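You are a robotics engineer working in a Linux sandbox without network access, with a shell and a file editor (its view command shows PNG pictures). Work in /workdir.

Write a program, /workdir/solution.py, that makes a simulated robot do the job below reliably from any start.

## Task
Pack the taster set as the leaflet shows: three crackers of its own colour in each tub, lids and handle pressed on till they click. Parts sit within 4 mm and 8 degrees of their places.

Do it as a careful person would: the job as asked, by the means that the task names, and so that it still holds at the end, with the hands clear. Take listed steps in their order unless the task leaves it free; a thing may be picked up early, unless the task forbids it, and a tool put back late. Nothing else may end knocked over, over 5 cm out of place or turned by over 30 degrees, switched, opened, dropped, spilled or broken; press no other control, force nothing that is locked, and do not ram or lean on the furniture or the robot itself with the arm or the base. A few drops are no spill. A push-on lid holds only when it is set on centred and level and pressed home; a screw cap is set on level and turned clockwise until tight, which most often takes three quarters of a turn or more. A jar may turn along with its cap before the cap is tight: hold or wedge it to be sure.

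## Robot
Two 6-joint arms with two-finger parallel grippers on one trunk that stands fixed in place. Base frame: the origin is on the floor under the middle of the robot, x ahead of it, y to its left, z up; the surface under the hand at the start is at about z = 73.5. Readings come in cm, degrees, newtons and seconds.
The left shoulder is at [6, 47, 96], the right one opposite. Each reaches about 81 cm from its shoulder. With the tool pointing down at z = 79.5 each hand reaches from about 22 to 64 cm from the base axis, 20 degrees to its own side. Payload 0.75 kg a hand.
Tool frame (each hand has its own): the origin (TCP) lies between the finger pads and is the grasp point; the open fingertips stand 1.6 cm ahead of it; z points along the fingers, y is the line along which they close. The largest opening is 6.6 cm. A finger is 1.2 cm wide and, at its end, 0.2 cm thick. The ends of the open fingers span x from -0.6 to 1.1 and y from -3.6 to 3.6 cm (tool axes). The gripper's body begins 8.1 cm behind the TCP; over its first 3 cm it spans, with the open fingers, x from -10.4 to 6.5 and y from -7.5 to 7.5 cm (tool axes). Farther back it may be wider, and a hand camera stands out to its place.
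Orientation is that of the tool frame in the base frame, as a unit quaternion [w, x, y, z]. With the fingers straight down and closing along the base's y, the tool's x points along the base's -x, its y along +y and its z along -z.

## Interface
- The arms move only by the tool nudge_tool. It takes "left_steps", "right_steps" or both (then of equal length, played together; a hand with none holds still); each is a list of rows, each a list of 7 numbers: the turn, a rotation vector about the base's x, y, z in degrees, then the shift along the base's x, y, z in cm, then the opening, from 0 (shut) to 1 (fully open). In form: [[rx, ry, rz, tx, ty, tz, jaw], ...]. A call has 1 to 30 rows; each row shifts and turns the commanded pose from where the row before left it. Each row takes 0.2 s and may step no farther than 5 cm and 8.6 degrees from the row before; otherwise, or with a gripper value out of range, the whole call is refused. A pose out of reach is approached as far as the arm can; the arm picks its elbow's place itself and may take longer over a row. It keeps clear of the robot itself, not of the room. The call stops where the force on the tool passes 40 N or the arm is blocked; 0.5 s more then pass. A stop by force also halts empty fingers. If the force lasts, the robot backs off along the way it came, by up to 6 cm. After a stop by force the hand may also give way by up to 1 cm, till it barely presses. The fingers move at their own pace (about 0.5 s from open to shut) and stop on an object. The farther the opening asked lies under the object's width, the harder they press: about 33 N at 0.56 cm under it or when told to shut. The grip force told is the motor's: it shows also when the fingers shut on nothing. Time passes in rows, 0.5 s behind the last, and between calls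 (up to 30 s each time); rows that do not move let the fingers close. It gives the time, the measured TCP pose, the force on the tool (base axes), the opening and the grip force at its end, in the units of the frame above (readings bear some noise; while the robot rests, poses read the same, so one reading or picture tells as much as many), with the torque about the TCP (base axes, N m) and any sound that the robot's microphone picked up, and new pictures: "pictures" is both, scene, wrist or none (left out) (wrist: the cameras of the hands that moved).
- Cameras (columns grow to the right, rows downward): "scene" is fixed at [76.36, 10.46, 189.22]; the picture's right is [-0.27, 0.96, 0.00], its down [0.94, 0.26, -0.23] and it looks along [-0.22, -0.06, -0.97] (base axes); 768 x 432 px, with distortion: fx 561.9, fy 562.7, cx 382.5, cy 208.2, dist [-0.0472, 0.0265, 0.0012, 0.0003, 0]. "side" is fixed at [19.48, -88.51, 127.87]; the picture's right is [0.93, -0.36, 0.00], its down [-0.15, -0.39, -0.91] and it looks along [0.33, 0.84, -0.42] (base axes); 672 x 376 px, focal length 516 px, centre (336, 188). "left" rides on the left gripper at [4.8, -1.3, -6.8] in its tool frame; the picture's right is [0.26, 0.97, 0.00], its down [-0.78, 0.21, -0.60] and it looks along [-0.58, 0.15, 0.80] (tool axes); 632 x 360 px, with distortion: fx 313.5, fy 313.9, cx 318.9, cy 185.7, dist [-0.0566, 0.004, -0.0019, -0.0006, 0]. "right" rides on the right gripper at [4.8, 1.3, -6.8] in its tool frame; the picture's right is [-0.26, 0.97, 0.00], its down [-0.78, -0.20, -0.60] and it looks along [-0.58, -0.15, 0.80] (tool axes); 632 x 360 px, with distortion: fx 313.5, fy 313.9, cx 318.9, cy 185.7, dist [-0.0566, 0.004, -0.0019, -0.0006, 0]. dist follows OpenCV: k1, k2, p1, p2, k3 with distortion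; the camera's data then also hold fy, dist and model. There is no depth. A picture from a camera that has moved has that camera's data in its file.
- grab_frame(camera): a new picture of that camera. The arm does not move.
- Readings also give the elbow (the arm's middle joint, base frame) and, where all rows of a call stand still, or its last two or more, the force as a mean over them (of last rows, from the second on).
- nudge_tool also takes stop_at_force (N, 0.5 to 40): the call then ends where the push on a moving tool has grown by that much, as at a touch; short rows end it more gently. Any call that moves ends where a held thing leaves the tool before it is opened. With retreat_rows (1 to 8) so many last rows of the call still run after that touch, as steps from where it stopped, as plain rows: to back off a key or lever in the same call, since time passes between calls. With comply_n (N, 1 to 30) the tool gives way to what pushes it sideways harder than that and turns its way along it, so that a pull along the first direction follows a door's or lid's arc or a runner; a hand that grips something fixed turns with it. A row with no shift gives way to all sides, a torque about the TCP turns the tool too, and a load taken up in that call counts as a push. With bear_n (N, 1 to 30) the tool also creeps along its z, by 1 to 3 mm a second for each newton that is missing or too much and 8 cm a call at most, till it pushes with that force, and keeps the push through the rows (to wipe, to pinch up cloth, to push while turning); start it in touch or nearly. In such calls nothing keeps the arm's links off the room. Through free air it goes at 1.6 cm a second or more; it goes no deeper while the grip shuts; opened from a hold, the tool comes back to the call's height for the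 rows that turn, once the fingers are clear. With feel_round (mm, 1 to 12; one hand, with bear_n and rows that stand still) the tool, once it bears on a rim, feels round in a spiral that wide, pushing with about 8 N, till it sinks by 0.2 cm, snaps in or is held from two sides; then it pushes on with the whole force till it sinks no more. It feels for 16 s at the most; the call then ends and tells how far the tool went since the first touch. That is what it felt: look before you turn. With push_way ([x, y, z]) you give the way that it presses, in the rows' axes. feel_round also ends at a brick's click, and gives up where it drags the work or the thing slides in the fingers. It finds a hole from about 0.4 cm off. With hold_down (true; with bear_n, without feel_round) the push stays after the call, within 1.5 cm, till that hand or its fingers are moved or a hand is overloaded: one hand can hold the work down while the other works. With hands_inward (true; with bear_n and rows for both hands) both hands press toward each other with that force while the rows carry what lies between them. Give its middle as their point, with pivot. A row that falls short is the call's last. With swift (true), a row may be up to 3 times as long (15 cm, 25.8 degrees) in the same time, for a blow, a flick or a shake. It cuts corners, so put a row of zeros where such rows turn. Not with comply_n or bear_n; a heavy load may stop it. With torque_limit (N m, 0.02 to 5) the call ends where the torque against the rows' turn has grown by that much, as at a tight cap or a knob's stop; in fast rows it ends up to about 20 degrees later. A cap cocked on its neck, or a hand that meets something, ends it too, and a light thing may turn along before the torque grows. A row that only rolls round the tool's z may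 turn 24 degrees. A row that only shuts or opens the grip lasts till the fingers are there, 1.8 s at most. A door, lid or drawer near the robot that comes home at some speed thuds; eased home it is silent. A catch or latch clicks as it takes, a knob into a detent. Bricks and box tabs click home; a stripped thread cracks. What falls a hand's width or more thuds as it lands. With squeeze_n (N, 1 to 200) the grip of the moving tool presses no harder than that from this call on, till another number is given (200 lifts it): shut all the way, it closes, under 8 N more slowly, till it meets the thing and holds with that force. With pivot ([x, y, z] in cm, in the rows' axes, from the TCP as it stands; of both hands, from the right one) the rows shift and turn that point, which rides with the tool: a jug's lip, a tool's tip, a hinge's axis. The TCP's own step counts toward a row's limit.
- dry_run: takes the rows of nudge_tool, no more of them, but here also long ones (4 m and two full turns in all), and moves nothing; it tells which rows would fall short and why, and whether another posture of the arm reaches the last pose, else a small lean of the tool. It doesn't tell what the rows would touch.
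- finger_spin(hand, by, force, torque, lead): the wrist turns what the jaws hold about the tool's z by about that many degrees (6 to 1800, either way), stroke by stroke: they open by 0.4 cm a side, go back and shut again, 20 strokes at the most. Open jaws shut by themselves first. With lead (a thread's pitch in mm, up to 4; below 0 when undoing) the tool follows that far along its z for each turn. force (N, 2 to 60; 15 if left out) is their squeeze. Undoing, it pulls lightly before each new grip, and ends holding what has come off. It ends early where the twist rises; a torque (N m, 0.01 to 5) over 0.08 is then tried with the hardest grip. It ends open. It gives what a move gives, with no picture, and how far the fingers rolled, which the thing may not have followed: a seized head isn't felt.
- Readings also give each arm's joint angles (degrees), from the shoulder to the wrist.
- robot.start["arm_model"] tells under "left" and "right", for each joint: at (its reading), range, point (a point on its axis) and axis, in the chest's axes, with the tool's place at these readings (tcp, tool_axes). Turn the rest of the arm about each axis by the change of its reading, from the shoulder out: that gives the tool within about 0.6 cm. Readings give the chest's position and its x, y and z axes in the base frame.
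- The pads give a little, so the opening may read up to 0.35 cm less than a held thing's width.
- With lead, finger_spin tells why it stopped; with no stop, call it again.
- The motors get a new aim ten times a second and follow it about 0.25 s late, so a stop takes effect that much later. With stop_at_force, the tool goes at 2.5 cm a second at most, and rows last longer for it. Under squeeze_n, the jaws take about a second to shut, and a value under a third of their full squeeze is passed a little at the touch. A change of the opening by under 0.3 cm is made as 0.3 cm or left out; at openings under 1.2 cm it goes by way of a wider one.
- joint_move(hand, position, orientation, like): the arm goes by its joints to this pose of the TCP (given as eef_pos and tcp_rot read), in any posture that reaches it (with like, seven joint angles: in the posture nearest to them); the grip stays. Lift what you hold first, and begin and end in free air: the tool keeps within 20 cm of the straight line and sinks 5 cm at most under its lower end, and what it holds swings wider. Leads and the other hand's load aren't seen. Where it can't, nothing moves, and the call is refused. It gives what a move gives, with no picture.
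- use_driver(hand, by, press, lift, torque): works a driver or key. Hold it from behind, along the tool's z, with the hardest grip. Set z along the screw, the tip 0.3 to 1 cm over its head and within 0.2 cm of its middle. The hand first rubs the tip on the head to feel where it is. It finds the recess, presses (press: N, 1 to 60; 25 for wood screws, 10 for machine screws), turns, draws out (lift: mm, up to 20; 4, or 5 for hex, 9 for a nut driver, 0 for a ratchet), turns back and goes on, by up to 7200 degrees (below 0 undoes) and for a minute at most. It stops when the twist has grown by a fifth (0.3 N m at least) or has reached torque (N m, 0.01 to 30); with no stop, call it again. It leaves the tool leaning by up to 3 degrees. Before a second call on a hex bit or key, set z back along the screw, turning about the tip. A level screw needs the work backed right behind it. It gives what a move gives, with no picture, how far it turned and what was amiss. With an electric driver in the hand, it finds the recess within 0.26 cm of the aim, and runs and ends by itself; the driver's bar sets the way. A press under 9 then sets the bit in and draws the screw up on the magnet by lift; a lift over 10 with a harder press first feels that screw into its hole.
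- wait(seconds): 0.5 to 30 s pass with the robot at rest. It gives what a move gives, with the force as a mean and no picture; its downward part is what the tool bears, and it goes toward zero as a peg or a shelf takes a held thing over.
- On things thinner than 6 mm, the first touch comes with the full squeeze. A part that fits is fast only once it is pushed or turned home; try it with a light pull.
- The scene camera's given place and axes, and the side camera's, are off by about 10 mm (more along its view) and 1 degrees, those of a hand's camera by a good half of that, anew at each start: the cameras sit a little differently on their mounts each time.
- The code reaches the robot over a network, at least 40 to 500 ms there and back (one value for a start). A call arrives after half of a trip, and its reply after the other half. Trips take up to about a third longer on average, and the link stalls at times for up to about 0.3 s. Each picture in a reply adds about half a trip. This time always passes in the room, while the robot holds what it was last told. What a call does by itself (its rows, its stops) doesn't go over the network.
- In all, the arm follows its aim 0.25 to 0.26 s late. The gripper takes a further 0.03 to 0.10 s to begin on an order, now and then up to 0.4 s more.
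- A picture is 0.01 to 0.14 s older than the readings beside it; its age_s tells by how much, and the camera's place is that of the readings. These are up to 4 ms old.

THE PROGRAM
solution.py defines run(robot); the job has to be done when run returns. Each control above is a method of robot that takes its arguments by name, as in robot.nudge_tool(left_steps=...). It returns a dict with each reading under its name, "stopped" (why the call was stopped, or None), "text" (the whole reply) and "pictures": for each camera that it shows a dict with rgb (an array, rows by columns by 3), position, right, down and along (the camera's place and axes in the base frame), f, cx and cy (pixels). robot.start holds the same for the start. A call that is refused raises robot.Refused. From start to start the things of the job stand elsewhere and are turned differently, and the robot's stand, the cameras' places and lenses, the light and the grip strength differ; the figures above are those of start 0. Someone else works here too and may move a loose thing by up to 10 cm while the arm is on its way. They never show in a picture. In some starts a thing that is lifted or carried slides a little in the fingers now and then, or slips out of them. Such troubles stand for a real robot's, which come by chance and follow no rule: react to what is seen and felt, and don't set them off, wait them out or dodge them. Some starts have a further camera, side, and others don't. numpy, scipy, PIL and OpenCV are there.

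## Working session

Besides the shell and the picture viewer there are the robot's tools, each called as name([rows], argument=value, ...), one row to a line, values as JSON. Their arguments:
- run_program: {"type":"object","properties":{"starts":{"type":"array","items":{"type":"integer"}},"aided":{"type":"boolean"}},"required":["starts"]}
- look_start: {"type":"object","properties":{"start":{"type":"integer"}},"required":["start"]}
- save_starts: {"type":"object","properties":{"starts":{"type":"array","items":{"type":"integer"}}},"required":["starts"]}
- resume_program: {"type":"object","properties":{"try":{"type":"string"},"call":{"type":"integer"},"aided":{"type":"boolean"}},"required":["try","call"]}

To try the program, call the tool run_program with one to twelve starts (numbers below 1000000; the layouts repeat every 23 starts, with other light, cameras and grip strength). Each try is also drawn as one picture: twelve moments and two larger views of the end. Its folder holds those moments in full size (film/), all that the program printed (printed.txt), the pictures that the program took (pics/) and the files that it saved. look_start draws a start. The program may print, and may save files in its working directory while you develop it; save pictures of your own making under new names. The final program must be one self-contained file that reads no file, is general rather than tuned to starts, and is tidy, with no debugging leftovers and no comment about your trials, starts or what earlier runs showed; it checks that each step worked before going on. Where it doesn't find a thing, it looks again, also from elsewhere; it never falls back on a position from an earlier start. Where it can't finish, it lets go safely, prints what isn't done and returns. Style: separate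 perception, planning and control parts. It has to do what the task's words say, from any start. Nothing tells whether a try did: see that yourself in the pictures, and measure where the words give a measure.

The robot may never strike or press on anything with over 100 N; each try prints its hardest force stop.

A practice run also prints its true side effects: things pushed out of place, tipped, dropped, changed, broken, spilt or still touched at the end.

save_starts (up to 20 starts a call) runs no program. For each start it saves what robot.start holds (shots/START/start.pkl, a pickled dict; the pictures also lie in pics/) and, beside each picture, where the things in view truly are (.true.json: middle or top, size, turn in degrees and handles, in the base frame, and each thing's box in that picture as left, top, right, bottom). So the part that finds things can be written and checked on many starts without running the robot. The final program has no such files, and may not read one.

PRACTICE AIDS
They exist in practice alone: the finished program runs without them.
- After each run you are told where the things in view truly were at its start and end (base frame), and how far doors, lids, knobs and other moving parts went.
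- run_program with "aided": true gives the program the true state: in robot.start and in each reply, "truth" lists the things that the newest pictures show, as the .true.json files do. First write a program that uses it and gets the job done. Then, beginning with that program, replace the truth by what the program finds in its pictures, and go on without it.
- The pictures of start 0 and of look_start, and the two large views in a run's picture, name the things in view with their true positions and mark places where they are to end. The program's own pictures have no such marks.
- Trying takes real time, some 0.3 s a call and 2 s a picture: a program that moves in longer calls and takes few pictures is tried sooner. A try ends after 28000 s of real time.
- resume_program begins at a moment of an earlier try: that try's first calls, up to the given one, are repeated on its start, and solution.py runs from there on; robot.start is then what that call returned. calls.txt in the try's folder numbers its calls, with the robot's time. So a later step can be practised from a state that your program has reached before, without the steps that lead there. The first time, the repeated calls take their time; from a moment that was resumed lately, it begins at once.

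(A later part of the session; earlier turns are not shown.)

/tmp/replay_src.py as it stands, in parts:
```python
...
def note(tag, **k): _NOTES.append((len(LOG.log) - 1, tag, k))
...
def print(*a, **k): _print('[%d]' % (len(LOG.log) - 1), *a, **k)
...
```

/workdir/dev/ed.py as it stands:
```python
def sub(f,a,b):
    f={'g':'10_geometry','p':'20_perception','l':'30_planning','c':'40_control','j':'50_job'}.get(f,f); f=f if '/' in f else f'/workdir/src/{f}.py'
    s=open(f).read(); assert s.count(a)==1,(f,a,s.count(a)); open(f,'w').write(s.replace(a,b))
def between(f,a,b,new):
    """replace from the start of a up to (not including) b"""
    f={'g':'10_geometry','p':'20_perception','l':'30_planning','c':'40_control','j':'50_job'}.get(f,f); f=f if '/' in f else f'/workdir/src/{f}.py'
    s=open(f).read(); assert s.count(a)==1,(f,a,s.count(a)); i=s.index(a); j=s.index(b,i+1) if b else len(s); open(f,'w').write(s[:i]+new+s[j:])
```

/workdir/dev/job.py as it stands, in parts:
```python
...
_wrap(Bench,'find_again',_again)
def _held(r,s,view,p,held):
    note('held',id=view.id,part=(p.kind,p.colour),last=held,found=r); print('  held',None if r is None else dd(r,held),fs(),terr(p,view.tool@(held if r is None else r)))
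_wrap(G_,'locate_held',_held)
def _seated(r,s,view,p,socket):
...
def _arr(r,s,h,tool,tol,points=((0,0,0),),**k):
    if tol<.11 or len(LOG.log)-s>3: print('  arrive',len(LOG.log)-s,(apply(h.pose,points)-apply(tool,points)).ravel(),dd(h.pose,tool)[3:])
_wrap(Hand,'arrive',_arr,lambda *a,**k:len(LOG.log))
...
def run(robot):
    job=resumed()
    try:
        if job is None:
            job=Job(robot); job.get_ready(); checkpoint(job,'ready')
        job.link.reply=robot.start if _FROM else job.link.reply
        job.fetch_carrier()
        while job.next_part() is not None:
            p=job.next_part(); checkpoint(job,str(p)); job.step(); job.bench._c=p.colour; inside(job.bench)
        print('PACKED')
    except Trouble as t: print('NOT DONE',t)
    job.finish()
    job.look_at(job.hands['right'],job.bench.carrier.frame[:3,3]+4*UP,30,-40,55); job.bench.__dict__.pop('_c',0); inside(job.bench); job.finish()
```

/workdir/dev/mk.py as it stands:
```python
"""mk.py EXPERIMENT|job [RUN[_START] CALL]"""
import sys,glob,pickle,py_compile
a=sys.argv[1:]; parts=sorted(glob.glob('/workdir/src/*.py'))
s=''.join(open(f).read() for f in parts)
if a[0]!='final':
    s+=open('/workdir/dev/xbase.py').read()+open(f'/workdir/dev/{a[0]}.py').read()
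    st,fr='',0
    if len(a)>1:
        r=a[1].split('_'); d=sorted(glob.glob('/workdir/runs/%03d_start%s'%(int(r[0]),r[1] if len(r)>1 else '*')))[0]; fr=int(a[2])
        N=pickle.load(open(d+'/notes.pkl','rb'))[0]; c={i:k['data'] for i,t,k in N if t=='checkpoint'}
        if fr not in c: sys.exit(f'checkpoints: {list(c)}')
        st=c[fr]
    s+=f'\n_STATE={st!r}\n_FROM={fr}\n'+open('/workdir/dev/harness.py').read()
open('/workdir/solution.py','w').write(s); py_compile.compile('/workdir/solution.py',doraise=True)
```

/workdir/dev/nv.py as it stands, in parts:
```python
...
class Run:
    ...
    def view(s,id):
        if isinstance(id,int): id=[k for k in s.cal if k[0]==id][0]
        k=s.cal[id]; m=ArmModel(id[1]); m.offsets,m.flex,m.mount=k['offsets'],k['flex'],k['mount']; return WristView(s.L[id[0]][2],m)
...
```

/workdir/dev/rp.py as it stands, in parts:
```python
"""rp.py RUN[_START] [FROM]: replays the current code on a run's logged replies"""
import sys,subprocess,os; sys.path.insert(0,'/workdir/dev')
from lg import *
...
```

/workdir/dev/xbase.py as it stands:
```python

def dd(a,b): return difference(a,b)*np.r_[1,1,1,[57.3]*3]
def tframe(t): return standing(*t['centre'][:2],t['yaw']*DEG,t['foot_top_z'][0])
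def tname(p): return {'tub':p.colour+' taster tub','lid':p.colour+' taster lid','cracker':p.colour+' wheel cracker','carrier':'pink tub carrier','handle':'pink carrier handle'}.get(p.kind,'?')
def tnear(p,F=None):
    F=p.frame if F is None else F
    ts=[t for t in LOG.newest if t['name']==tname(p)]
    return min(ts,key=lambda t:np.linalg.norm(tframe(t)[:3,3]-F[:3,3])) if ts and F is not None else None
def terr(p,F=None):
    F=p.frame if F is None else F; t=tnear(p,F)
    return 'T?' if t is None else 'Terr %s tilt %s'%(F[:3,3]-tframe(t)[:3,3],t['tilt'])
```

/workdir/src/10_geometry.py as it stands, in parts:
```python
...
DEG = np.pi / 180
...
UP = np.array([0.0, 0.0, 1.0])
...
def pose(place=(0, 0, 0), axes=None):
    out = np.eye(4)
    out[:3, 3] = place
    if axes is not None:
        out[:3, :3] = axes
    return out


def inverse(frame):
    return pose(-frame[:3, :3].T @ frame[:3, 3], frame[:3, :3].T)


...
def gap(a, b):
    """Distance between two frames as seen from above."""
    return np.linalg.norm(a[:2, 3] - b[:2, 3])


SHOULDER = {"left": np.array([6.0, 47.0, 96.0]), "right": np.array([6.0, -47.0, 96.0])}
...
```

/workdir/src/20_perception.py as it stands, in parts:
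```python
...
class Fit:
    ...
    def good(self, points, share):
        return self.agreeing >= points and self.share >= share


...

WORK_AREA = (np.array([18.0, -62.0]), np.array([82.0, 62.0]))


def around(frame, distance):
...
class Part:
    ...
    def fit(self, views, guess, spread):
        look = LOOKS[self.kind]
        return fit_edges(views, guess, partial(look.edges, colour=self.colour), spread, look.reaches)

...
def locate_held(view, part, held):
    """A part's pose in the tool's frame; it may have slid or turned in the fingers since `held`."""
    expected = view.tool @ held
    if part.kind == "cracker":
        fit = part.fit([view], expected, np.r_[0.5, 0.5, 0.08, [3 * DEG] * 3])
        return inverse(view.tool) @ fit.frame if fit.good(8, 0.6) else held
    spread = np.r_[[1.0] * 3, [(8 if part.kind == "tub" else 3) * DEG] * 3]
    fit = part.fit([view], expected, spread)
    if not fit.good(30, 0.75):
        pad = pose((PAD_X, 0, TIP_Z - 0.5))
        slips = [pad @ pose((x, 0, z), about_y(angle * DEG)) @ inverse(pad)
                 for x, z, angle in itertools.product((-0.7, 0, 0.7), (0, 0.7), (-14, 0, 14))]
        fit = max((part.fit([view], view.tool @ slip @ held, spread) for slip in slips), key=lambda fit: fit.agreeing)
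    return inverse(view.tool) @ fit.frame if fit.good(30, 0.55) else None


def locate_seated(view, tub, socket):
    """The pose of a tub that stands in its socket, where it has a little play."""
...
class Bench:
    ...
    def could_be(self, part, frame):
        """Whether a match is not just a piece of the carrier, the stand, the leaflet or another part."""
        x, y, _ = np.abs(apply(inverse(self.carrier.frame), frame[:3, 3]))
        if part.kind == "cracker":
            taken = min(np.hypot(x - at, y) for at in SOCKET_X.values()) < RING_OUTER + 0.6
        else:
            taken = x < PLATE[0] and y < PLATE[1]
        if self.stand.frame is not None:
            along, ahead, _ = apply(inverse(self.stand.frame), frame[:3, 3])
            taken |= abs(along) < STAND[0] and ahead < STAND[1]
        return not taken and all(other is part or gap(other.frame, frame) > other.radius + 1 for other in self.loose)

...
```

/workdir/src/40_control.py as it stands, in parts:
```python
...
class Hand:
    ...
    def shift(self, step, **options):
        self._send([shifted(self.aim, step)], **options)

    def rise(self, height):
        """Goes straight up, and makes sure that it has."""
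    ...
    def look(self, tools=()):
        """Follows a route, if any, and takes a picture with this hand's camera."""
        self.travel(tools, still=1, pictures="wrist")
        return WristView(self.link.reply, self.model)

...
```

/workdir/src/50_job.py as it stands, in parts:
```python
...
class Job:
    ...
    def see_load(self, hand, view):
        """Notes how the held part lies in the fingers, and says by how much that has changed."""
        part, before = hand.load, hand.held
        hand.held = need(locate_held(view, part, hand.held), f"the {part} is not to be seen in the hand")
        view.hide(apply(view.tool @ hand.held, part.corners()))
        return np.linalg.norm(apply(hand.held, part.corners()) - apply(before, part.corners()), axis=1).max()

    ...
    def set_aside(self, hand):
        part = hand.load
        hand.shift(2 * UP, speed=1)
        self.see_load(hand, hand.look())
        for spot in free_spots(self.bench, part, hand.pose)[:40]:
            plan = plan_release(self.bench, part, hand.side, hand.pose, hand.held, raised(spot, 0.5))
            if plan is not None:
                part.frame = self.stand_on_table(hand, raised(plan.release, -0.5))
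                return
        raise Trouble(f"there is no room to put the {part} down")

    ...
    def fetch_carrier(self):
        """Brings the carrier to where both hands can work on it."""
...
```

View /workdir/v/a.png

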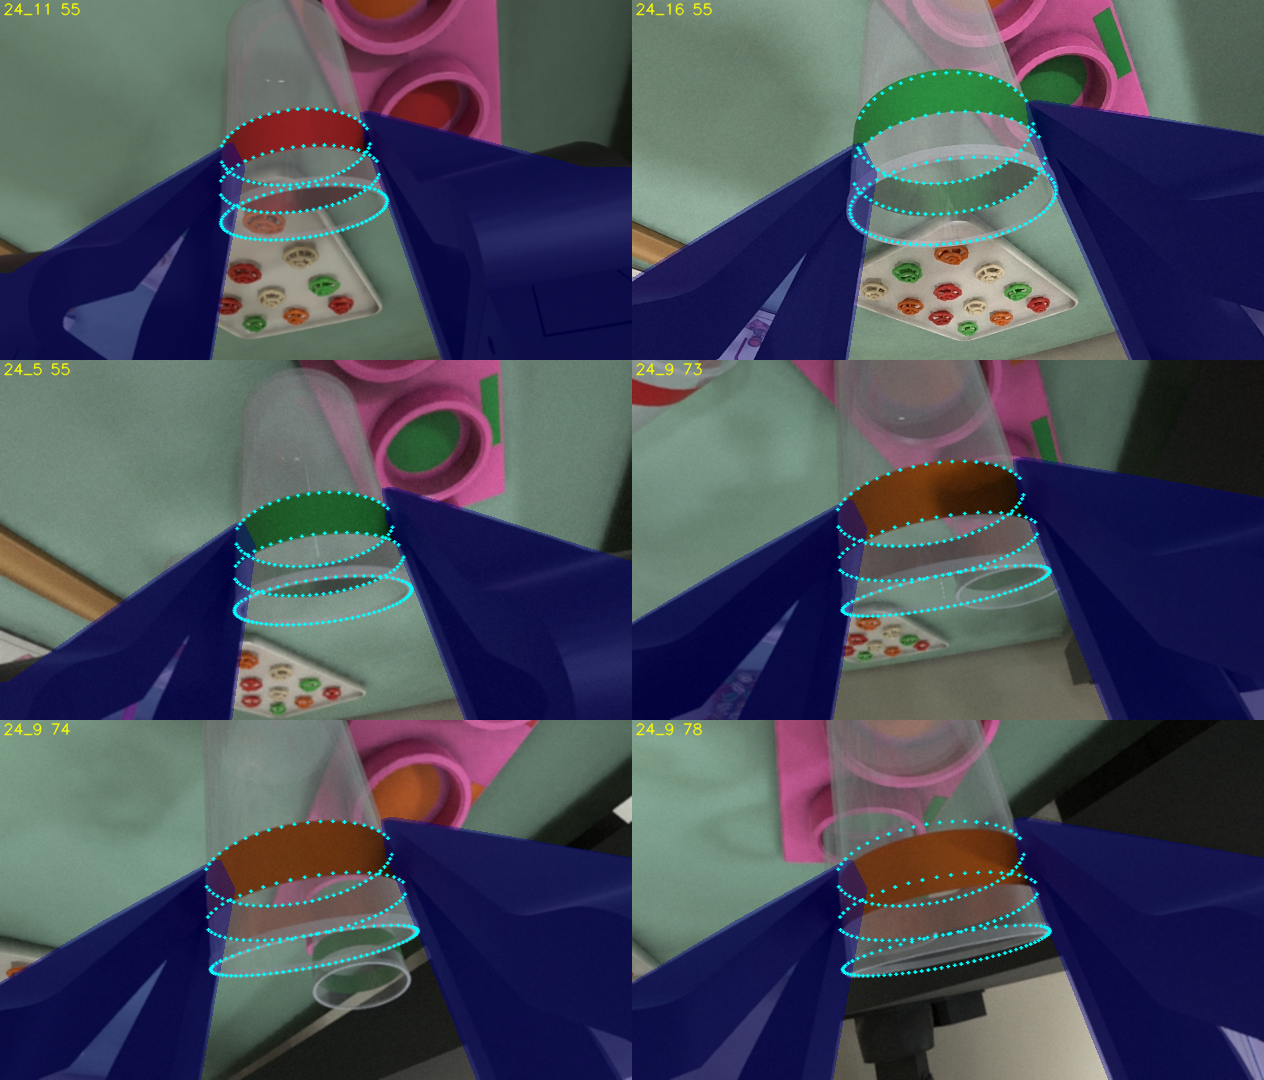

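```bash
cd /workdir; cat > /tmp/e2.py <<'E'
import sys; sys.path.insert(0,'/workdir/dev')
from ed import *
sub('p','''itertools.product((-0.7, 0, 0.7), (0, 0.7), (-14, 0, 14))]''','''itertools.product((-0.7, 0, 0.7), (0, 0.7), range(-42, 43, 14))]''')
sub('p','''    return inverse(view.tool) @ fit.frame if fit.good(30, 0.55) else None


def locate_seated''','''    return inverse(view.tool) @ fit.frame if fit.good(30, 0.5) else None


def locate_seated''')
sub('p','''        """Whether a match is not just a piece of the carrier, the stand, the leaflet or another part."""
''','''        """Whether a match is in reach, and not a piece of the carrier, the stand, the leaflet or another part."""
        if min(gap(frame, pose(shoulder)) for shoulder in SHOULDER.values()) > FARTHEST:
            return False
''')
sub('p','''WORK_AREA = (np.array([18.0, -62.0]), np.array([82.0, 62.0]))
''','''WORK_AREA = (np.array([18.0, -62.0]), np.array([82.0, 62.0]))
FARTHEST = 74.5
''')
sub('j','''        hand.shift(2 * UP, speed=1)
        self.see_load(hand, hand.look())
''','''        hand.rise(2)
        held = locate_held(hand.look(), part, hand.held)
        hand.held = hand.held if held is None else held
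''')
sub('j','''        job.fetch_carrier()
        while job.next''','''        while job.next''')
sub('/workdir/dev/job.py','''        job.fetch_carrier()
''','')
sub('/workdir/dev/job.py','''def _held(r,s,view,p,held):
''','''def _held(r,s,view,p,held):
    if r is not None and p.kind!='cracker': p.fit([view],view.tool@r,np.r_[[.1]*3,[.5*DEG]*3])
''')
sub('/workdir/dev/job.py','''    if tol<.11 or len(LOG.log)-s>3: print(''','''    note('arrive',n=len(LOG.log)-s,tol=tol)
    if len(LOG.log)-s>4: print(''')
E
python /tmp/e2.py; python dev/mk.py job; python dev/rp.py 24_3 | tail -5 | cut -c1-200
```

```text
[53]   held [-0.14 -0.03  0.03 -0.11 -0.8   0.05] (114 0.84) Terr [-0.28 -0.85  0.71] tilt 12
[53]   carrier [0.01 0.03 0.01 0.61 0.33 0.01] (63 0.93) Terr [-0.22 -0.07  0.01] tilt 0
[57]   held None (18 0.12) Terr [0.06 1.03 0.59] tilt 46
[57] Packing the red tub: the red tub is not to be seen in the hand.
diverged at 62: nudge_tool ['right_steps'] vs nudge_tool ['right_steps', 'pictures']
```

run_program(starts=[3,5,9,11,12,14], aided=true)

```text
start 3: the program ran to its end; ended at 687 s after 308 calls; force stops 0; side effects: none; picture: runs/025_start3/film.png
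truly, at the start (base frame, cm): pink tub carrier middle [45.4, 13.1, 74.7], turned 174.0 degrees; green taster tub middle [43.7, -32.6, 77.1], turned 169.0 degrees; green wheel cracker middle [43.3, 36.8, 74.7], turned -114.0 degrees; green wheel cracker middle [52.6, 27.7, 74.7], turned 159.0 degrees; green wheel cracker middle [51.6, 45.6, 74.7], turned -69.0 degrees; orange taster tub middle [49.3, 1.6, 77.1], turned -83.0 degrees; orange wheel cracker middle [47.5, 26.1, 74.7], turned -78.0 degrees; orange wheel cracker middle [46.6, 43.8, 74.7], turned 105.0 degrees; orange wheel cracker middle [55.6, 35.1, 74.7], turned 89.0 degrees; red taster tub middle [56.2, -9.1, 77.1], turned 132.0 degrees; red wheel cracker middle [41.4, 41.5, 74.7], turned 102.0 degrees; red wheel cracker middle [50.4, 33.4, 74.7], turned 4.0 degrees; red wheel cracker middle [53.6, 40.1, 74.7], turned -169.0 degrees; green taster lid middle [47.1, -41.7, 74.1], turned -176.0 degrees; orange taster lid middle [54.2, -21.9, 74.1], turned 34.0 degrees; red taster lid middle [59.7, -32.1, 74.1], turned 144.0 degrees
truly, at the end (base frame, cm): pink tub carrier middle [28.9, 2.9, 74.7], turned 90.0 degrees; green taster tub middle [29.0, -4.2, 77.8], turned -151.0 degrees; green wheel cracker middle [28.8, -3.6, 77.1], turned -175.0 degrees; green wheel cracker middle [29.0, -4.7, 75.4], turned 120.0 degrees; green wheel cracker middle [29.5, -4.9, 78.5], turned -128.0 degrees; orange taster tub middle [28.9, 3.0, 77.8], turned -110.0 degrees; orange wheel cracker middle [28.2, 2.5, 75.9], turned -106.0 degrees; orange wheel cracker middle [29.1, 2.3, 78.3], turned 34.0 degrees; orange wheel cracker middle [29.5, 3.5, 76.4], turned 45.0 degrees; red taster tub middle [28.7, 10.2,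 77.8], turned -180.0 degrees; red wheel cracker middle [28.5, 9.2, 77.6], turned -58.0 degrees; red wheel cracker middle [28.7, 9.9, 75.4], turned -35.0 degrees; red wheel cracker middle [29.0, 11.1, 77.4], turned 129.0 degrees; green taster lid middle [47.1, -41.7, 74.1], turned -176.0 degrees; orange taster lid middle [54.2, -21.9, 74.1], turned 34.0 degrees; red taster lid middle [59.7, -32.1, 74.1], turned 144.0 degrees
4] tilt 0
[236]   IN [('otu', [0.1, 0.0, 4.3], 0), ('ocr', [-0.4, 0.7, 2.4], 58), ('ocr', [-0.6, -0.2, 4.8], 36), ('ocr', [0.6, -0.6, 2.9], 58)]
[236] CHECKPOINT red cracker
[236]   plan left cost 0.0 lean 0 az -0>0
[237]   find red cracker [-0.01 -0.13  0.  ] (37 0.93) Terr [-0.22 -0.08 -0.  ] tilt 0
[239]   find red cracker [-0.01 -0.01  0.  ] (35 0.88) Terr [-0.22 -0.09 -0.  ] tilt 0
[242]   grip 2.74 4.3 at [-0.03  0.08  0.09 -0.01 -0.    0.06]
[243]   held [ 0.04 -0.05  0.03  0.32  2.22  0.09] (17 0.77) Terr [-0.32  0.01  0.14] tilt 0
[243]   seated red tub [-0.01  0.01  0.01 -0.46  0.06  0.  ] True (106 0.88) Terr [-0.23 -0.03  0.01] tilt 0
[247]   held [ 0.01 -0.04  0.01 -0.56  0.83 -0.02] (20 0.91) Terr [-0.3  -0.04  0.13] tilt 2
[248]   let go red cracker [28.38 10.1  80.63] F [0.8, -1.7, 5.0] w 2.74
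[251]   seated red tub [ 0.08  0.04  0.02 -0.22 -0.32  0.  ] True (136 0.88) Terr [-0.13 -0.11  0.02] tilt 0
[251]   IN [('rtu', [0.1, 0.2, 4.3], 0), ('rcr', [-0.9, 0.4, 4.1], 116), ('rcr', [-0.2, 0.2, 1.9], 0), ('rcr', [1.0, -0.1, 3.9], 72)]
[251] CHECKPOINT red lid
[251] Packing the red lid: there is no way to move the red lid.
[269]   carrier [ 0.25  0.48  0.03  0.19  0.81 -0.26] (109 0.99) Terr [-0.25 -0.02  0.03] tilt 0
[269] stock green lid ([46.5, -42.0], 0.7); orange lid ([53.6, -22.4], 0.7); red lid ([59.2, -32.5], 0.7) stand (array([66. ,  1.6]), 84)
[269] Packing the red lid: there is no way to move the red lid.
[287]   carrier [ 0.2   0.47  0.    0.08  0.88 -0.02] (108 0.98) Terr [-0.3  -0.03  0.  ] tilt 0
[287] stock green lid ([46.5, -42.0], 0.7); orange lid ([53.7, -22.4], 0.7); red lid ([59.1, -32.5], 0.7) stand (array([66. ,  1.6]), 84)
[287] Packing the red lid: there is no way to move the red lid.
[305]   carrier [ 0.24  0.43  0.02  0.08  0.82 -0.08] (109 0.99) Terr [-0.26 -0.07  0.02] tilt 0
[305] stock green lid ([46.5, -42.0], 0.7); orange lid ([53.7, -22.4], 0.7); red lid ([59.2, -32.5], 0.7) stand (array([66.4,  1.6]), 84)
[305] Packing the red lid: there is no way to move the red lid.
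[305] NOT DONE the red lid could not be packed
[307]   IN [('gtu', [0.1, -0.1, 4.3], 0), ('gcr', [0.7, 0.1, 3.6], 6), ('gcr', [-0.4, -0.1, 1.9], 0), ('gcr', [-0.6, -0.6, 5.0], 45), ('otu', [0.1, 0.0, 4.3], 0), ('ocr', [-0.4, 0.7, 2.4], 58), ('ocr', [-0.6, -0.2, 4.8], 36), ('ocr', [0.6, -0.6, 2.9], 58), ('rtu', [0.1, 0.2, 4.3], 0), ('rcr', [-0.9, 0.4, 4.1], 116), ('rcr', [-0.2, 0.2, 1.9], 0), ('rcr', [1.0, -0.1, 3.9], 72)]
[308] real s 775 cpu 27

start 5: the program ran to its end; ended at 565 s after 299 calls; force stops 0; side effects: none; picture: runs/025_start5/film.png
truly, at the start (base frame, cm): pink tub carrier middle [41.2, -6.8, 74.7], turned -176.0 degrees; green taster tub middle [64.3, -12.2, 77.1], turned 146.0 degrees; green wheel cracker middle [50.6, 39.3, 74.7], turned -122.0 degrees; green wheel cracker middle [58.5, 29.0, 74.7], turned 151.0 degrees; green wheel cracker middle [60.1, 46.9, 74.7], turned -77.0 degrees; orange taster tub middle [52.1, -41.0, 77.1], turned 174.0 degrees; orange wheel cracker middle [53.2, 28.1, 74.7], turned -86.0 degrees; orange wheel cracker middle [54.9, 45.7, 74.7], turned 97.0 degrees; orange wheel cracker middle [62.6, 35.9, 74.7], turned 81.0 degrees; red taster tub middle [48.1, 13.7, 77.1], turned 129.0 degrees; red wheel cracker middle [49.4, 44.2, 74.7], turned 94.0 degrees; red wheel cracker middle [57.2, 34.9, 74.7], turned -4.0 degrees; red wheel cracker middle [61.3, 41.1, 74.7], turned -177.0 degrees; green taster lid middle [73.2, -22.8, 74.1], turned 39.0 degrees; orange taster lid middle [53.4, -24.4, 74.1], turned 169.0 degrees; red taster lid middle [67.7, -33.1, 74.1], turned -24.0 degrees
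truly, at the end (base frame, cm): pink tub carrier middle [29.5, 2.6, 74.7], turned -90.0 degrees; green taster tub middle [29.4, 9.8, 77.8], turned -166.0 degrees; green wheel cracker middle [29.3, 9.0, 78.3], turned -152.0 degrees; green wheel cracker middle [29.9, 10.4, 76.5], turned 123.0 degrees; green wheel cracker middle [28.8, 9.2, 75.8], turned 15.0 degrees; orange taster tub middle [29.3, 2.6, 77.8], turned -130.0 degrees; orange wheel cracker middle [29.8, 1.9, 78.5], turned -143.0 degrees; orange wheel cracker middle [28.9, 3.1, 77.1], turned -170.0 degrees; orange wheel cracker middle [29.3, 2.5, 75.4], turned 56.0 degrees; red taster tub middle [29.4, -4.5, 77.8], turned 100.0 degrees; red wheel cracker middle [28.9, -5.2, 78.5], turned 25.0 degrees; red wheel cracker middle [29.1, -4.9, 75.4], turned -63.0 degrees; red wheel cracker middle [29.6, -3.9, 77.1], turned -142.0 degrees; green taster lid middle [73.2, -22.8, 74.1], turned 39.0 degrees; orange taster lid middle [53.4, -24.4, 74.1], turned 169.0 degrees; red taster lid middle [67.7, -33.1, 74.1], turned -24.0 degrees

[220]   IN [('otu', [0.0, -0.2, 4.3], 0), ('ocr', [0.7, 0.3, 5.0], 50), ('ocr', [-0.5, -0.6, 3.6], 180), ('ocr', [0.1, -0.2, 1.9], 0)]
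[220] CHECKPOINT red cracker
[220]   plan left cost 0.1 lean 8 az -0>0
[221]   find red cracker [ 0.07 -0.23  0.01] (37 0.93) Terr [-0.73  0.2   0.01] tilt 0
[226]   find red cracker [0.   0.04 0.  ] (34 0.85) Terr [-0.73  0.25  0.01] tilt 0
[232]   grip 2.93 3.2 at [-0.07 -0.09  0.02 -0.08 -0.15  0.02]
[233]   held [-0.05 -0.08  0.   -1.57  0.41  0.16] (20 0.83) Terr [-0.6   0.18 -0.17] tilt 1
[233]   seated red tub [-0.1   0.05  0.01 -0.05 -0.16  0.  ] True (121 0.96) Terr [-0.6   0.35  0.01] tilt 0
[238]   held [ 0.01  0.   -0.01 -1.16  0.01  0.09] (19 0.83) Terr [-0.62  0.16 -0.08] tilt 2
[239]   let go red cracker [28.72 -4.33 80.67] F [1.8, -3.2, 3.7] w 2.93
[242]   seated red tub [-0.03  0.13  0.02 -0.04 -0.3   0.  ] True (156 0.97) Terr [-0.53  0.33  0.02] tilt 0
[242]   IN [('rtu', [-0.1, -0.1, 4.3], 0), ('rcr', [0.6, -0.6, 5.0], 46), ('rcr', [0.3, -0.4, 1.9], 0), ('rcr', [-0.7, 0.1, 3.6], 176)]
[242] CHECKPOINT green lid
[242] Packing the green lid: there is no way to move the green lid.
[260]   carrier [0.05 0.23 0.05 0.35 0.75 0.22] (153 0.99) Terr [-0.65  0.43  0.05] tilt 0
[260] stock green lid ([72.9, -22.5], 0.4); orange lid ([52.8, -24.0], 0.7); red lid ([67.3, -32.8], 0.5) stand (array([58.,  8.]), 92)
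[260] Packing the green lid: there is no way to move the green lid.
[278]   carrier [ 0.    0.21  0.02  0.09  0.75 -0.06] (155 0.99) Terr [-0.7   0.41  0.02] tilt 0
[278] stock green lid ([72.9, -22.5], 0.4); orange lid ([52.8, -24.0], 0.7); red lid ([67.3, -32.7], 0.5) stand (array([58. ,  8.4]), 88)
[278] Packing the green lid: there is no way to move the green lid.
[296]   carrier [0.01 0.22 0.06 0.24 0.73 0.02] (154 0.99) Terr [-0.69  0.42  0.06] tilt 0
[296] stock green lid ([73.0, -22.5], 0.4); orange lid ([52.9, -24.0], 0.7); red lid ([67.4, -32.7], 0.5) stand (array([58. ,  8.4]), 88)
[296] Packing the green lid: there is no way to move the green lid.
[296] NOT DONE the green lid could not be packed
[298]   IN [('gtu', [0.0, -0.1, 4.3], 0), ('gcr', [0.8, -0.2, 4.8], 44), ('gcr', [-0.6, 0.4, 3.0], 51), ('gcr', [0.6, -0.7, 2.3], 129), ('otu', [0.0, -0.2, 4.3], 0), ('ocr', [0.7, 0.3, 5.0], 50), ('ocr', [-0.5, -0.6, 3.6], 180), ('ocr', [0.1, -0.2, 1.9], 0), ('rtu', [-0.1, -0.1, 4.3], 0), ('rcr', [0.6, -0.6, 5.0], 46), ('rcr', [0.3, -0.4, 1.9], 0), ('rcr', [-0.7, 0.1, 3.6], 176)]
[299] real s 695 cpu 28

start 9: the program ran to its end; ended at 640 s after 358 calls; force stops 0; side effects: none; picture: runs/025_start9/film.png
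truly, at the start (base frame, cm): pink tub carrier middle [55.6, 0.8, 74.7], turned -96.0 degrees; green taster tub middle [35.8, 3.0, 77.1], turned 21.0 degrees; green wheel cracker middle [42.4, 39.7, 74.7], turned -130.0 degrees; green wheel cracker middle [48.7, 28.4, 74.7], turned 142.0 degrees; green wheel cracker middle [52.9, 45.8, 74.7], turned -86.0 degrees; orange taster tub middle [67.3, -29.8, 77.1], turned -76.0 degrees; orange wheel cracker middle [43.3, 28.2, 74.7], turned -94.0 degrees; orange wheel cracker middle [47.6, 45.4, 74.7], turned 88.0 degrees; orange wheel cracker middle [53.8, 34.6, 74.7], turned 72.0 degrees; red taster tub middle [43.2, -5.5, 77.1], turned -9.0 degrees; red wheel cracker middle [41.9, 44.7, 74.7], turned 85.0 degrees; red wheel cracker middle [48.2, 34.4, 74.7], turned -12.0 degrees; red wheel cracker middle [53.2, 39.9, 74.7], turned 175.0 degrees; green taster lid middle [40.0, -18.6, 74.1], turned 119.0 degrees; orange taster lid middle [37.1, -33.0, 74.1], turned 58.0 degrees; red taster lid middle [53.0, -18.6, 74.1], turned 156.0 degrees
truly, at the end (base frame, cm): pink tub carrier middle [27.6, 0.1, 74.7], turned -82.0 degrees; green taster tub middle [26.6, 7.3, 77.8], turned 27.0 degrees; green wheel cracker middle [26.2, 7.0, 75.4], turned -21.0 degrees; green wheel cracker middle [26.4, 6.7, 78.7], turned 107.0 degrees; green wheel cracker middle [26.9, 7.9, 77.1], turned -146.0 degrees; orange taster tub middle [27.5, 0.2, 77.8], turned -3.0 degrees; orange wheel cracker middle [27.1, 0.2, 75.4], turned -110.0 degrees; orange wheel cracker middle [27.3, 1.2, 78.8], turned 12.0 degrees; orange wheel cracker middle [27.6, -0.5, 77.1], turned -7.0 degrees; red taster tub middle [28.5, -6.9, 77.8], turned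 5.0 degrees; red wheel cracker middle [28.8, -7.4, 77.1], turned -174.0 degrees; red wheel cracker middle [28.0, -6.7, 75.4], turned -40.0 degrees; red wheel cracker middle [28.2, -6.1, 78.5], turned 127.0 degrees; green taster lid middle [26.6, 7.3, 81.2], turned 148.0 degrees; orange taster lid middle [27.5, 0.2, 81.2], turned 100.0 degrees; red taster lid middle [28.5, -6.9, 81.2], turned -176.0 degrees
] (67 0.93) Terr [-0.24 -0.23  0.12] tilt 0
[301]   grip 5.66 12.3 at [-0.03  0.04 -0.11  0.11  0.47  0.28]
[302]   held [-0.03  0.01  0.03 -0.07 -1.37 -0.  ] (49 0.83) Terr [-0.13 -0.2   0.09] tilt 1
[302]   seated red tub [-0.02  0.2   0.    0.2  -0.04 -0.  ] True (77 1.00) Terr [-0.18 -0.08  0.  ] tilt 0
[306]   held [ 0.11  0.09 -0.08  2.2  -0.83 -0.09] (40 0.71) Terr [-0.32 -0.25  0.17] tilt 1
[308]      press [0.02 0.03 0.11] [0.4, 2.6, 10.8] 
[308]      press [0.03 0.04 0.14] [5.8, 10.9, 2.8] 
[308]   let go red lid [28.31 -6.92 80.84] F [5.8, 10.9, 2.8] w 5.66
[318]      press [-0.02 -0.03  0.16] [1.4, 1.0, 11.1] 
[318]      press [-0.02 -0.01  0.13] [-2.2, -5.1, 15.8] 
[318]      press [-0.    0.02  0.09] [0.7, 0.1, 21.8] 
[318]      press [-0.02 -0.01  0.02] [-4.5, -8.3, 26.7] snap
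[318]      press [-0.   -0.01  0.07] [3.7, 5.2, 0.7] 
[319]   IN [('rtu', [-0.2, 0.0, 4.3], 0), ('rcr', [0.4, 0.2, 3.6], 175), ('rcr', [-0.4, -0.5, 1.9], 0), ('rcr', [-1.0, -0.3, 5.0], 47), ('rli', [-0.2, 0.0, 7.7], 0)]
[319] CHECKPOINT pink handle
[319]   plan left cost 1.8 lean 45 az -3>-10
[322]   handle True [ 0.27  0.2   0.02  0.   -0.   -1.18] (261 0.87) T?
[322]   plan left cost 1.9 lean 45 az -4>-10
[327]   grip 0.86 32.8 at [-0.16 -0.09 -0.01 -0.18  0.01 -0.25]
[331]   handle True [-0.14 -0.09 -0.16  0.24 -0.17  0.72] (171 0.86) T?
[336]   grip 1.48 32.8 at [-0.03  0.04 -0.11  0.11  0.47  0.28]
[336]   let go pink handle [ 44.83 -15.69  77.02] F [-3.1, 1.6, 3.0] w 0.86
[344]   handle True [ 0.09  0.12  0.2  -0.59  0.27  0.19] (373 0.72) T?
[352]      press [-0.01  0.07  0.16] [1.0, 1.5, 6.5] 
[352]      press [0.02 0.11 0.13] [2.3, 2.4, 10.5] 
[352]      press [-0.02  0.06  0.12] [1.6, 2.9, 15.1] 
[352]      press [-0.06  0.01  0.12] [-0.7, -0.4, 17.0] 
[352]      press [-0.1  -0.17  0.01] [-1.0, -1.4, 21.1] snap
[352]      press [-0.09 -0.11  0.02] [5.5, 9.0, -0.2] 
[352]   let go pink handle [27.47 -0.03 74.13] F [5.5, 9.0, -0.2] w 1.48
[354]   IN []
[354] PACKED
[357]   IN [('gtu', [-0.0, 0.0, 4.3], 0), ('gcr', [0.2, -0.4, 1.9], 180), ('gcr', [0.5, -0.3, 5.2], 17), ('gcr', [-0.6, 0.4, 3.6], 180), ('otu', [-0.1, -0.1, 4.3], 0), ('ocr', [-0.2, -0.5, 1.9], 0), ('ocr', [-1.1, -0.1, 5.3], 93), ('ocr', [0.6, -0.1, 3.6], 178), ('rtu', [-0.2, -0.1, 4.3], 0), ('rcr', [0.4, 0.1, 3.6], 175), ('rcr', [-0.4, -0.6, 1.9], 0), ('rcr', [-1.0, -0.3, 5.0], 47), ('gli', [-0.0, 0.0, 7.7], 0), ('oli', [-0.1, -0.1, 7.7], 0), ('rli', [-0.2, -0.1, 7.7], 0)]
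[358] real s 848 cpu 24

start 11: the program ran to its end; ended at 757 s after 348 calls; force stops 0; side effects: none; picture: runs/025_start11/film.png
truly, at the start (base frame, cm): pink tub carrier middle [44.2, -5.1, 74.7], turned -6.0 degrees; green taster tub middle [50.5, -23.5, 77.1], turned -12.0 degrees; green wheel cracker middle [41.9, 25.0, 74.7], turned -137.0 degrees; green wheel cracker middle [46.9, 13.0, 74.7], turned 135.0 degrees; green wheel cracker middle [53.1, 29.8, 74.7], turned -93.0 degrees; orange taster tub middle [34.5, -30.5, 77.1], turned -106.0 degrees; orange wheel cracker middle [41.6, 13.5, 74.7], turned -101.0 degrees; orange wheel cracker middle [47.8, 30.1, 74.7], turned 81.0 degrees; orange wheel cracker middle [52.7, 18.6, 74.7], turned 65.0 degrees; red taster tub middle [72.8, -30.4, 77.1], turned -22.0 degrees; red wheel cracker middle [42.1, 30.0, 74.7], turned 79.0 degrees; red wheel cracker middle [47.2, 19.0, 74.7], turned -19.0 degrees; red wheel cracker middle [52.8, 23.9, 74.7], turned 168.0 degrees; green taster lid middle [50.4, -36.4, 74.1], turned 166.0 degrees; orange taster lid middle [60.4, -18.1, 74.1], turned 45.0 degrees; red taster lid middle [62.7, -30.7, 74.1], turned -54.0 degrees
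truly, at the end (base frame, cm): pink tub carrier middle [28.9, 2.7, 74.7], turned 90.0 degrees; green taster tub middle [28.9, -4.4, 77.8], turned 22.0 degrees; green wheel cracker middle [29.2, -3.6, 78.6], turned -160.0 degrees; green wheel cracker middle [28.9, -4.3, 75.4], turned 109.0 degrees; green wheel cracker middle [29.0, -4.9, 77.1], turned -130.0 degrees; orange taster tub middle [28.8, 2.7, 77.8], turned -69.0 degrees; orange wheel cracker middle [28.4, 2.5, 75.4], turned -123.0 degrees; orange wheel cracker middle [29.4, 2.8, 77.1], turned 37.0 degrees; orange wheel cracker middle [27.9, 2.5, 78.5], turned 37.0 degrees; red taster tub middle [28.9, 9.8, 77.8], turned 42.0 degrees; red wheel cracker middle [29.4, 8.8, 79.1], turned 15.0 degrees; red wheel cracker middle [28.5, 10.1, 77.1], turned -35.0 degrees; red wheel cracker middle [28.9, 9.7, 75.4], turned 159.0 degrees; green taster lid middle [28.9, -4.4, 81.2], turned -147.0 degrees; orange taster lid middle [28.8, 2.7, 81.2], turned 82.0 degrees; red taster lid middle [28.9, 9.8, 81.2], turned -3.0 degrees
  0.01 -0.05] (61 0.86) Terr [0.09 0.22 0.15] tilt 0
[293]   grip 5.7 12.2 at [ 0.19 -0.01  0.07  0.   -0.2  -0.06]
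[294]   held [-0.03  0.02 -0.01  0.19 -0.18 -0.  ] (54 0.90) Terr [-0.04  0.2   0.07] tilt 0
[294]   seated green tub [ 0.02  0.15 -0.01  0.31 -0.12 -0.  ] True (109 0.98) Terr [-0.03  0.27 -0.01] tilt 0
[297]   held [ 0.01 -0.01  0.04  0.45 -2.29 -0.02] (49 0.83) Terr [-0.11  0.15 -0.01] tilt 0
[299]      press [-0.07 -0.08  0.12] [1.7, 3.8, 10.2] 
[299]      press [-0.12 -0.13  0.14] [-1.4, -1.9, -0.9] 
[299]   let go green lid [28.83 -4.31 80.71] F [-1.4, -1.9, -0.9] w 5.7
[308]      press [ 0.06 -0.17  0.14] [0.0, -0.5, 11.9] 
[308]      press [ 0.09 -0.14  0.11] [-0.4, -0.9, 17.6] 
[308]      press [ 0.08 -0.08  0.1 ] [1.3, 2.8, 23.0] 
[308]      press [ 0.07 -0.12 -0.02] [-3.1, -4.8, 27.3] snap
[308]      press [ 0.07 -0.1   0.03] [4.9, 7.6, 2.5] 
[309]   IN [('gtu', [0.1, 0.1, 4.3], 0), ('gcr', [0.9, -0.3, 5.1], 44), ('gcr', [0.2, 0.1, 1.9], 0), ('gcr', [-0.4, -0.1, 3.6], 0), ('gli', [0.1, 0.1, 7.7], 0)]
[309] CHECKPOINT pink handle
[309]   plan left cost 0.5 lean 40 az 12>-6
[312]   handle True [-0.04 -0.17  0.01 -0.    0.    0.24] (292 0.89) T?
[312]   plan left cost 0.5 lean 40 az 2>2
[316]   grip 0.85 33.0 at [ 0.03 -0.09  0.08 -0.36 -0.18 -0.09]
[320]   handle True [-0.01 -0.1  -0.15  0.02 -0.37 -0.22] (154 0.84) T?
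[324]   grip 1.48 32.9 at [ 0.19 -0.01  0.07  0.   -0.2  -0.06]
[324]   let go pink handle [ 41.71 -15.71  76.81] F [-0.7, 1.2, 2.8] w 0.85
[332]   handle True [ 0.07 -0.03  0.13  0.21  0.06  0.05] (342 0.66) T?
[342]      press [ 0.   -0.    0.15] [0.3, 1.2, 5.9] 
[342]      press [-0.02  0.02  0.11] [-2.5, -2.6, 9.3] 
[342]      press [-0.04 -0.01  0.1 ] [-0.6, 0.0, 15.2] 
[342]      press [-0.1  -0.08  0.1 ] [-0.7, 0.7, 20.4] 
[342]      press [-0.11 -0.1   0.03] [-1.5, -2.5, 20.5] snap
[342]      press [-0.13 -0.08  0.02] [3.6, 8.6, -0.4] 
[342]   let go pink handle [28.87  2.82 74.15] F [3.6, 8.6, -0.4] w 1.48
[344]   IN []
[344] PACKED
[347]   IN [('gtu', [0.1, 0.0, 4.3], 0), ('gcr', [0.9, -0.3, 5.1], 44), ('gcr', [0.2, 0.0, 1.9], 0), ('gcr', [-0.4, -0.1, 3.6], 0), ('otu', [0.0, 0.1, 4.3], 0), ('ocr', [-0.2, 0.5, 1.9], 0), ('ocr', [0.1, -0.5, 3.6], 3), ('ocr', [-0.2, 1.0, 5.0], 48), ('rtu', [-0.1, 0.0, 4.3], 0), ('rcr', [-1.1, -0.5, 5.6], 111), ('rcr', [0.2, 0.4, 3.6], 0), ('rcr', [-0.2, 0.0, 1.9], 0), ('gli', [0.1, 0.0, 7.7], 0), ('oli', [0.0, 0.1, 7.7], 0), ('rli', [-0.1, 0.0, 7.7], 0)]
[348] real s 935 cpu 24

start 12: the program ran to its end; ended at 609 s after 342 calls; force stops 0; side effects: none; picture: runs/025_start12/film.png
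truly, at the start (base frame, cm): pink tub carrier middle [54.8, -3.5, 74.7], turned -84.0 degrees; green taster tub middle [35.3, -21.6, 77.1], turned -74.0 degrees; green wheel cracker middle [41.3, 29.0, 74.7], turned -130.0 degrees; green wheel cracker middle [47.7, 17.7, 74.7], turned 142.0 degrees; green wheel cracker middle [51.8, 35.1, 74.7], turned -86.0 degrees; orange taster tub middle [50.1, -41.8, 77.1], turned 57.0 degrees; orange wheel cracker middle [42.3, 17.5, 74.7], turned -94.0 degrees; orange wheel cracker middle [46.5, 34.8, 74.7], turned 89.0 degrees; orange wheel cracker middle [52.7, 23.9, 74.7], turned 72.0 degrees; red taster tub middle [40.9, -8.6, 77.1], turned 153.0 degrees; red wheel cracker middle [40.8, 34.0, 74.7], turned 86.0 degrees; red wheel cracker middle [47.2, 23.7, 74.7], turned -12.0 degrees; red wheel cracker middle [52.1, 29.3, 74.7], turned 175.0 degrees; green taster lid middle [61.2, -40.7, 74.1], turned -93.0 degrees; orange taster lid middle [73.7, -29.4, 74.1], turned -171.0 degrees; red taster lid middle [55.3, -28.4, 74.1], turned -123.0 degrees
truly, at the end (base frame, cm): pink tub carrier middle [28.9, 3.4, 74.7], turned -90.0 degrees; green taster tub middle [29.0, 10.6, 77.8], turned -32.0 degrees; green wheel cracker middle [29.4, 10.1, 78.1], turned -116.0 degrees; green wheel cracker middle [29.5, 11.3, 76.0], turned 138.0 degrees; green wheel cracker middle [28.5, 9.9, 76.1], turned -32.0 degrees; orange taster tub middle [29.1, 3.4, 77.8], turned 120.0 degrees; orange wheel cracker middle [29.1, 3.9, 75.4], turned -116.0 degrees; orange wheel cracker middle [28.9, 4.2, 78.5], turned 38.0 degrees; orange wheel cracker middle [29.2, 2.8, 77.1], turned 33.0 degrees; red taster tub middle [29.0, -3.8, 77.8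], turned 166.0 degrees; red wheel cracker middle [28.7, -4.6, 78.5], turned 34.0 degrees; red wheel cracker middle [29.1, -3.2, 77.1], turned 11.0 degrees; red wheel cracker middle [29.0, -4.3, 75.4], turned 157.0 degrees; green taster lid middle [29.0, 10.6, 81.2], turned -33.0 degrees; orange taster lid middle [73.7, -29.4, 74.1], turned -171.0 degrees; red taster lid middle [55.3, -28.4, 74.1], turned -123.0 degrees
(71 0.99) Terr [ 0.08 -0.12 -0.16] tilt 0
[264]   find green lid [-0.05 -0.01  0.04] (67 0.93) Terr [ 0.03 -0.13 -0.13] tilt 0
[267]   grip 5.63 12.3 at [ 0.12  0.16  0.11 -0.04 -0.35  0.18]
[268]   held [ 0.06 -0.02  0.01 -0.41 -0.72  0.15] (49 0.84) Terr [-0.06 -0.3   0.59] tilt 9
[268]   seated green tub [ 0.01  0.07  0.06  0.38  0.05 -0.  ] True (84 0.97) Terr [-0.06 -0.08  0.06] tilt 0
[272]   held [ 0.03  0.03 -0.07  0.52  0.91 -0.19] (58 1.00) Terr [-0.11 -0.26  0.26] tilt 1
[274]      press [-0.01  0.06  0.11] [-1.6, -2.1, 8.5] 
[274]      press [0.03 0.09 0.13] [-2.6, -5.8, 0.1] 
[274]   let go green lid [28.82 10.52 80.87] F [-2.6, -5.8, 0.1] w 5.63
[284]      press [0.   0.12 0.01] [-1.4, 2.4, 12.1] 
[284]      press [ 0.    0.11 -0.01] [0.3, 1.5, 18.0] 
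[284]      press [-0.    0.09 -0.02] [-3.5, 6.5, 21.4] 
[284]      press [-0.03  0.13 -0.15] [0.2, 1.7, 25.7] snap
[284]      press [-0.09 -0.03  0.01] [-5.4, 7.7, 0.7] 
[285]   IN [('gtu', [0.0, 0.1, 4.3], 0), ('gcr', [0.5, 0.5, 4.6], 19), ('gcr', [-0.7, 0.6, 2.5], 112), ('gcr', [0.7, -0.4, 2.6], 113), ('gli', [0.0, 0.1, 7.7], 0)]
[285] CHECKPOINT orange lid
[285] Packing the orange lid: there is no way to move the orange lid.
[303]   carrier [ 0.06  0.1   0.04  0.12  0.64 -0.08] (162 0.99) Terr [-0.04 -0.1   0.04] tilt 0
[303] stock orange lid ([73.9, -29.4], 0.2); red lid ([55.3, -28.5], 0.1) stand (array([65.2,  1.2]), 92)
[303] Packing the orange lid: there is no way to move the orange lid.
[321]   carrier [0.08 0.12 0.07 0.07 0.52 0.05] (163 1.00) Terr [-0.02 -0.08  0.07] tilt 0
[321] stock orange lid ([73.9, -29.5], 0.3); red lid ([55.3, -28.6], 0.2) stand (array([65.2,  1.2]), 92)
[321] Packing the orange lid: there is no way to move the orange lid.
[339]   carrier [ 0.06  0.12  0.05  0.1   0.63 -0.02] (160 0.98) Terr [-0.04 -0.08  0.05] tilt 0
[339] stock orange lid ([73.9, -29.5], 0.2); red lid ([55.3, -28.6], 0.2) stand (array([65.2,  1.2]), 92)
[339] Packing the orange lid: there is no way to move the orange lid.
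[339] NOT DONE the orange lid could not be packed
[341]   IN [('gtu', [0.0, 0.1, 4.3], 0), ('gcr', [0.5, 0.5, 4.6], 19), ('gcr', [-0.7, 0.6, 2.5], 112), ('gcr', [0.7, -0.4, 2.6], 113), ('otu', [0.0, 0.2, 4.3], 0), ('ocr', [-0.5, 0.2, 1.9], 0), ('ocr', [-0.8, 0.0, 5.0], 46), ('ocr', [0.6, 0.3, 3.6], 5), ('rtu', [-0.0, 0.1, 4.3], 0), ('rcr', [0.8, -0.2, 5.0], 48), ('rcr', [-0.6, 0.2, 3.6], 177), ('rcr', [0.5, 0.1, 1.9], 0), ('gli', [0.0, 0.1, 7.7], 0)]
[342] real s 730 cpu 29

start 14: the program ran to its end; ended at 685 s after 351 calls; force stops 1, the hardest at 40 N; side effects: none; picture: runs/025_start14/film.png
truly, at the start (base frame, cm): pink tub carrier middle [54.8, -1.2, 74.7], turned -89.0 degrees; green taster tub middle [70.9, -30.8, 77.1], turned 28.0 degrees; green wheel cracker middle [53.1, 38.5, 74.7], turned -138.0 degrees; green wheel cracker middle [57.9, 26.5, 74.7], turned 134.0 degrees; green wheel cracker middle [64.3, 43.2, 74.7], turned -93.0 degrees; orange taster tub middle [66.5, -19.8, 77.1], turned 37.0 degrees; orange wheel cracker middle [52.5, 27.1, 74.7], turned -102.0 degrees; orange wheel cracker middle [59.0, 43.6, 74.7], turned 81.0 degrees; orange wheel cracker middle [63.7, 32.0, 74.7], turned 65.0 degrees; red taster tub middle [57.8, -21.8, 77.1], turned -107.0 degrees; red wheel cracker middle [53.3, 43.6, 74.7], turned 78.0 degrees; red wheel cracker middle [58.2, 32.5, 74.7], turned -20.0 degrees; red wheel cracker middle [63.9, 37.3, 74.7], turned 167.0 degrees; green taster lid middle [51.6, -30.8, 74.1], turned 21.0 degrees; orange taster lid middle [43.2, -0.9, 74.1], turned 32.0 degrees; red taster lid middle [44.8, -20.5, 74.1], turned -32.0 degrees
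truly, at the end (base frame, cm): pink tub carrier middle [30.2, 5.2, 74.7], turned -91.0 degrees; green taster tub middle [30.2, 12.6, 77.8], turned 62.0 degrees; green wheel cracker middle [30.3, 12.7, 75.4], turned -134.0 degrees; green wheel cracker middle [59.9, 25.0, 74.7], turned 160.0 degrees; green wheel cracker middle [29.9, 12.2, 77.1], turned -139.0 degrees; orange taster tub middle [30.0, 5.2, 77.8], turned 66.0 degrees; orange wheel cracker middle [31.0, 5.5, 77.3], turned -79.0 degrees; orange wheel cracker middle [29.5, 5.2, 75.4], turned 25.0 degrees; orange wheel cracker middle [63.7, 31.3, 74.7], turned 62.0 degrees; red taster tub middle [53.2, 32.5, 76.2], turned -68.0 degrees; red wheel cracker middle [54.4, 33.2, 75.2], turned -45.0 degrees; red wheel cracker middle [59.3, 31.2, 74.7], turned -16.0 degrees; red wheel cracker middle [51.7, 32.1, 75.2], turned 180.0 degrees; green taster lid middle [51.6, -30.8, 74.1], turned 21.0 degrees; orange taster lid middle [43.2, -0.9, 74.1], turned 32.0 degrees; red taster lid middle [44.8, -20.5, 74.1], turned -32.0 degrees
); red lid ([45.8, -19.9], 1.2) stand (array([68.8,  2.8]), 92)
[278]   IN []
[278] CHECKPOINT green cracker
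[278]   plan left cost 0.1 lean 4 az -12>0
[280]   find green cracker None (0 0.00) Terr [-2.12  1.94 -0.  ] tilt 0
[280] Packing the green cracker: the green cracker is not where it was.
[299]   carrier [ 0.13  0.13 -0.14 -0.46 -0.07  0.05] (163 0.99) Terr [ 0.73  0.53 -0.14] tilt 0
[299] stock green cracker ([60.8, 26.3], 1.0); orange cracker ([64.1, 32.9], 1.0); red cracker ([58.5, 33.5], 1.0); green lid ([52.8, -30.1], 1.4); orange lid ([44.0, -0.2], 1.0); red lid ([45.8, -19.9], 1.2) stand (array([68.8,  2.8]), 92)
[299]   plan left cost 0.2 lean 12 az 0>0
[301] !! stopped in row 16 (left hand): the force on the tool passed its limit at 40 N (the readings are from after the stop); the commanded pose is now the measured one None
[301] Packing the green cracker: stopped in row 16 (left hand): the force on the tool passed its limit at 40 N (the readings are from after the stop).
[319]   carrier [ 0.18  0.09 -0.13 -0.51  0.03 -0.14] (161 0.98) Terr [ 0.78  0.49 -0.13] tilt 0
[319] stock green cracker ([62.1, 25.6], 0.9); orange cracker ([64.1, 33.1], 1.2); red cracker ([58.6, 33.4], 1.0); green lid ([52.9, -30.2], 1.4); orange lid ([44.0, -0.2], 1.1); red lid ([45.9, -19.8], 1.3) stand (array([68.8,  2.8]), 92)
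[319]   plan left cost 0.4 lean 16 az -0>0
[321]   find green cracker None (0 0.00) Terr [ 0.38  0.81 -0.  ] tilt 0
[321] Packing the green cracker: the green cracker is not where it was.
[340]   carrier [ 0.11  0.12 -0.14 -0.48  0.1   0.16] (160 0.98) Terr [ 0.71  0.52 -0.14] tilt 0
[340] stock green cracker ([62.1, 25.6], 0.9); orange cracker ([64.0, 32.9], 1.0); red cracker ([59.6, 33.0], 1.0); green lid ([52.8, -30.1], 1.4); orange lid ([44.0, -0.2], 1.0); red lid ([45.8, -19.8], 1.2) stand (array([68.8,  2.8]), 92)
[340]   plan left cost 0.4 lean 16 az -0>0
[342]   find green cracker [0.05 0.06 0.01] (36 0.90) Terr [0.43 0.87 0.  ] tilt 0
[344]   find green cracker [ 0.02 -0.02 -0.  ] (30 0.75) Terr [0.44 0.85 0.  ] tilt 0
[347]   grip 0.0 25.3 at [ 0.55 -0.07  1.21 -0.55 -1.2   0.04]
[348] Packing the green cracker: the fingers did not close well on the green cracker.
[348] NOT DONE the green cracker could not be packed
[350]   IN [('gtu', [-0.2, -0.1, 4.3], 0), ('gcr', [-0.3, -0.0, 1.9], 0), ('gcr', [0.2, -0.4, 3.6], 0), ('otu', [0.0, -0.2, 4.3], 0), ('ocr', [-0.3, 0.8, 3.8], 87), ('ocr', [0.0, -0.7, 1.9], 0)]
[351] real s 910 cpu 46
```

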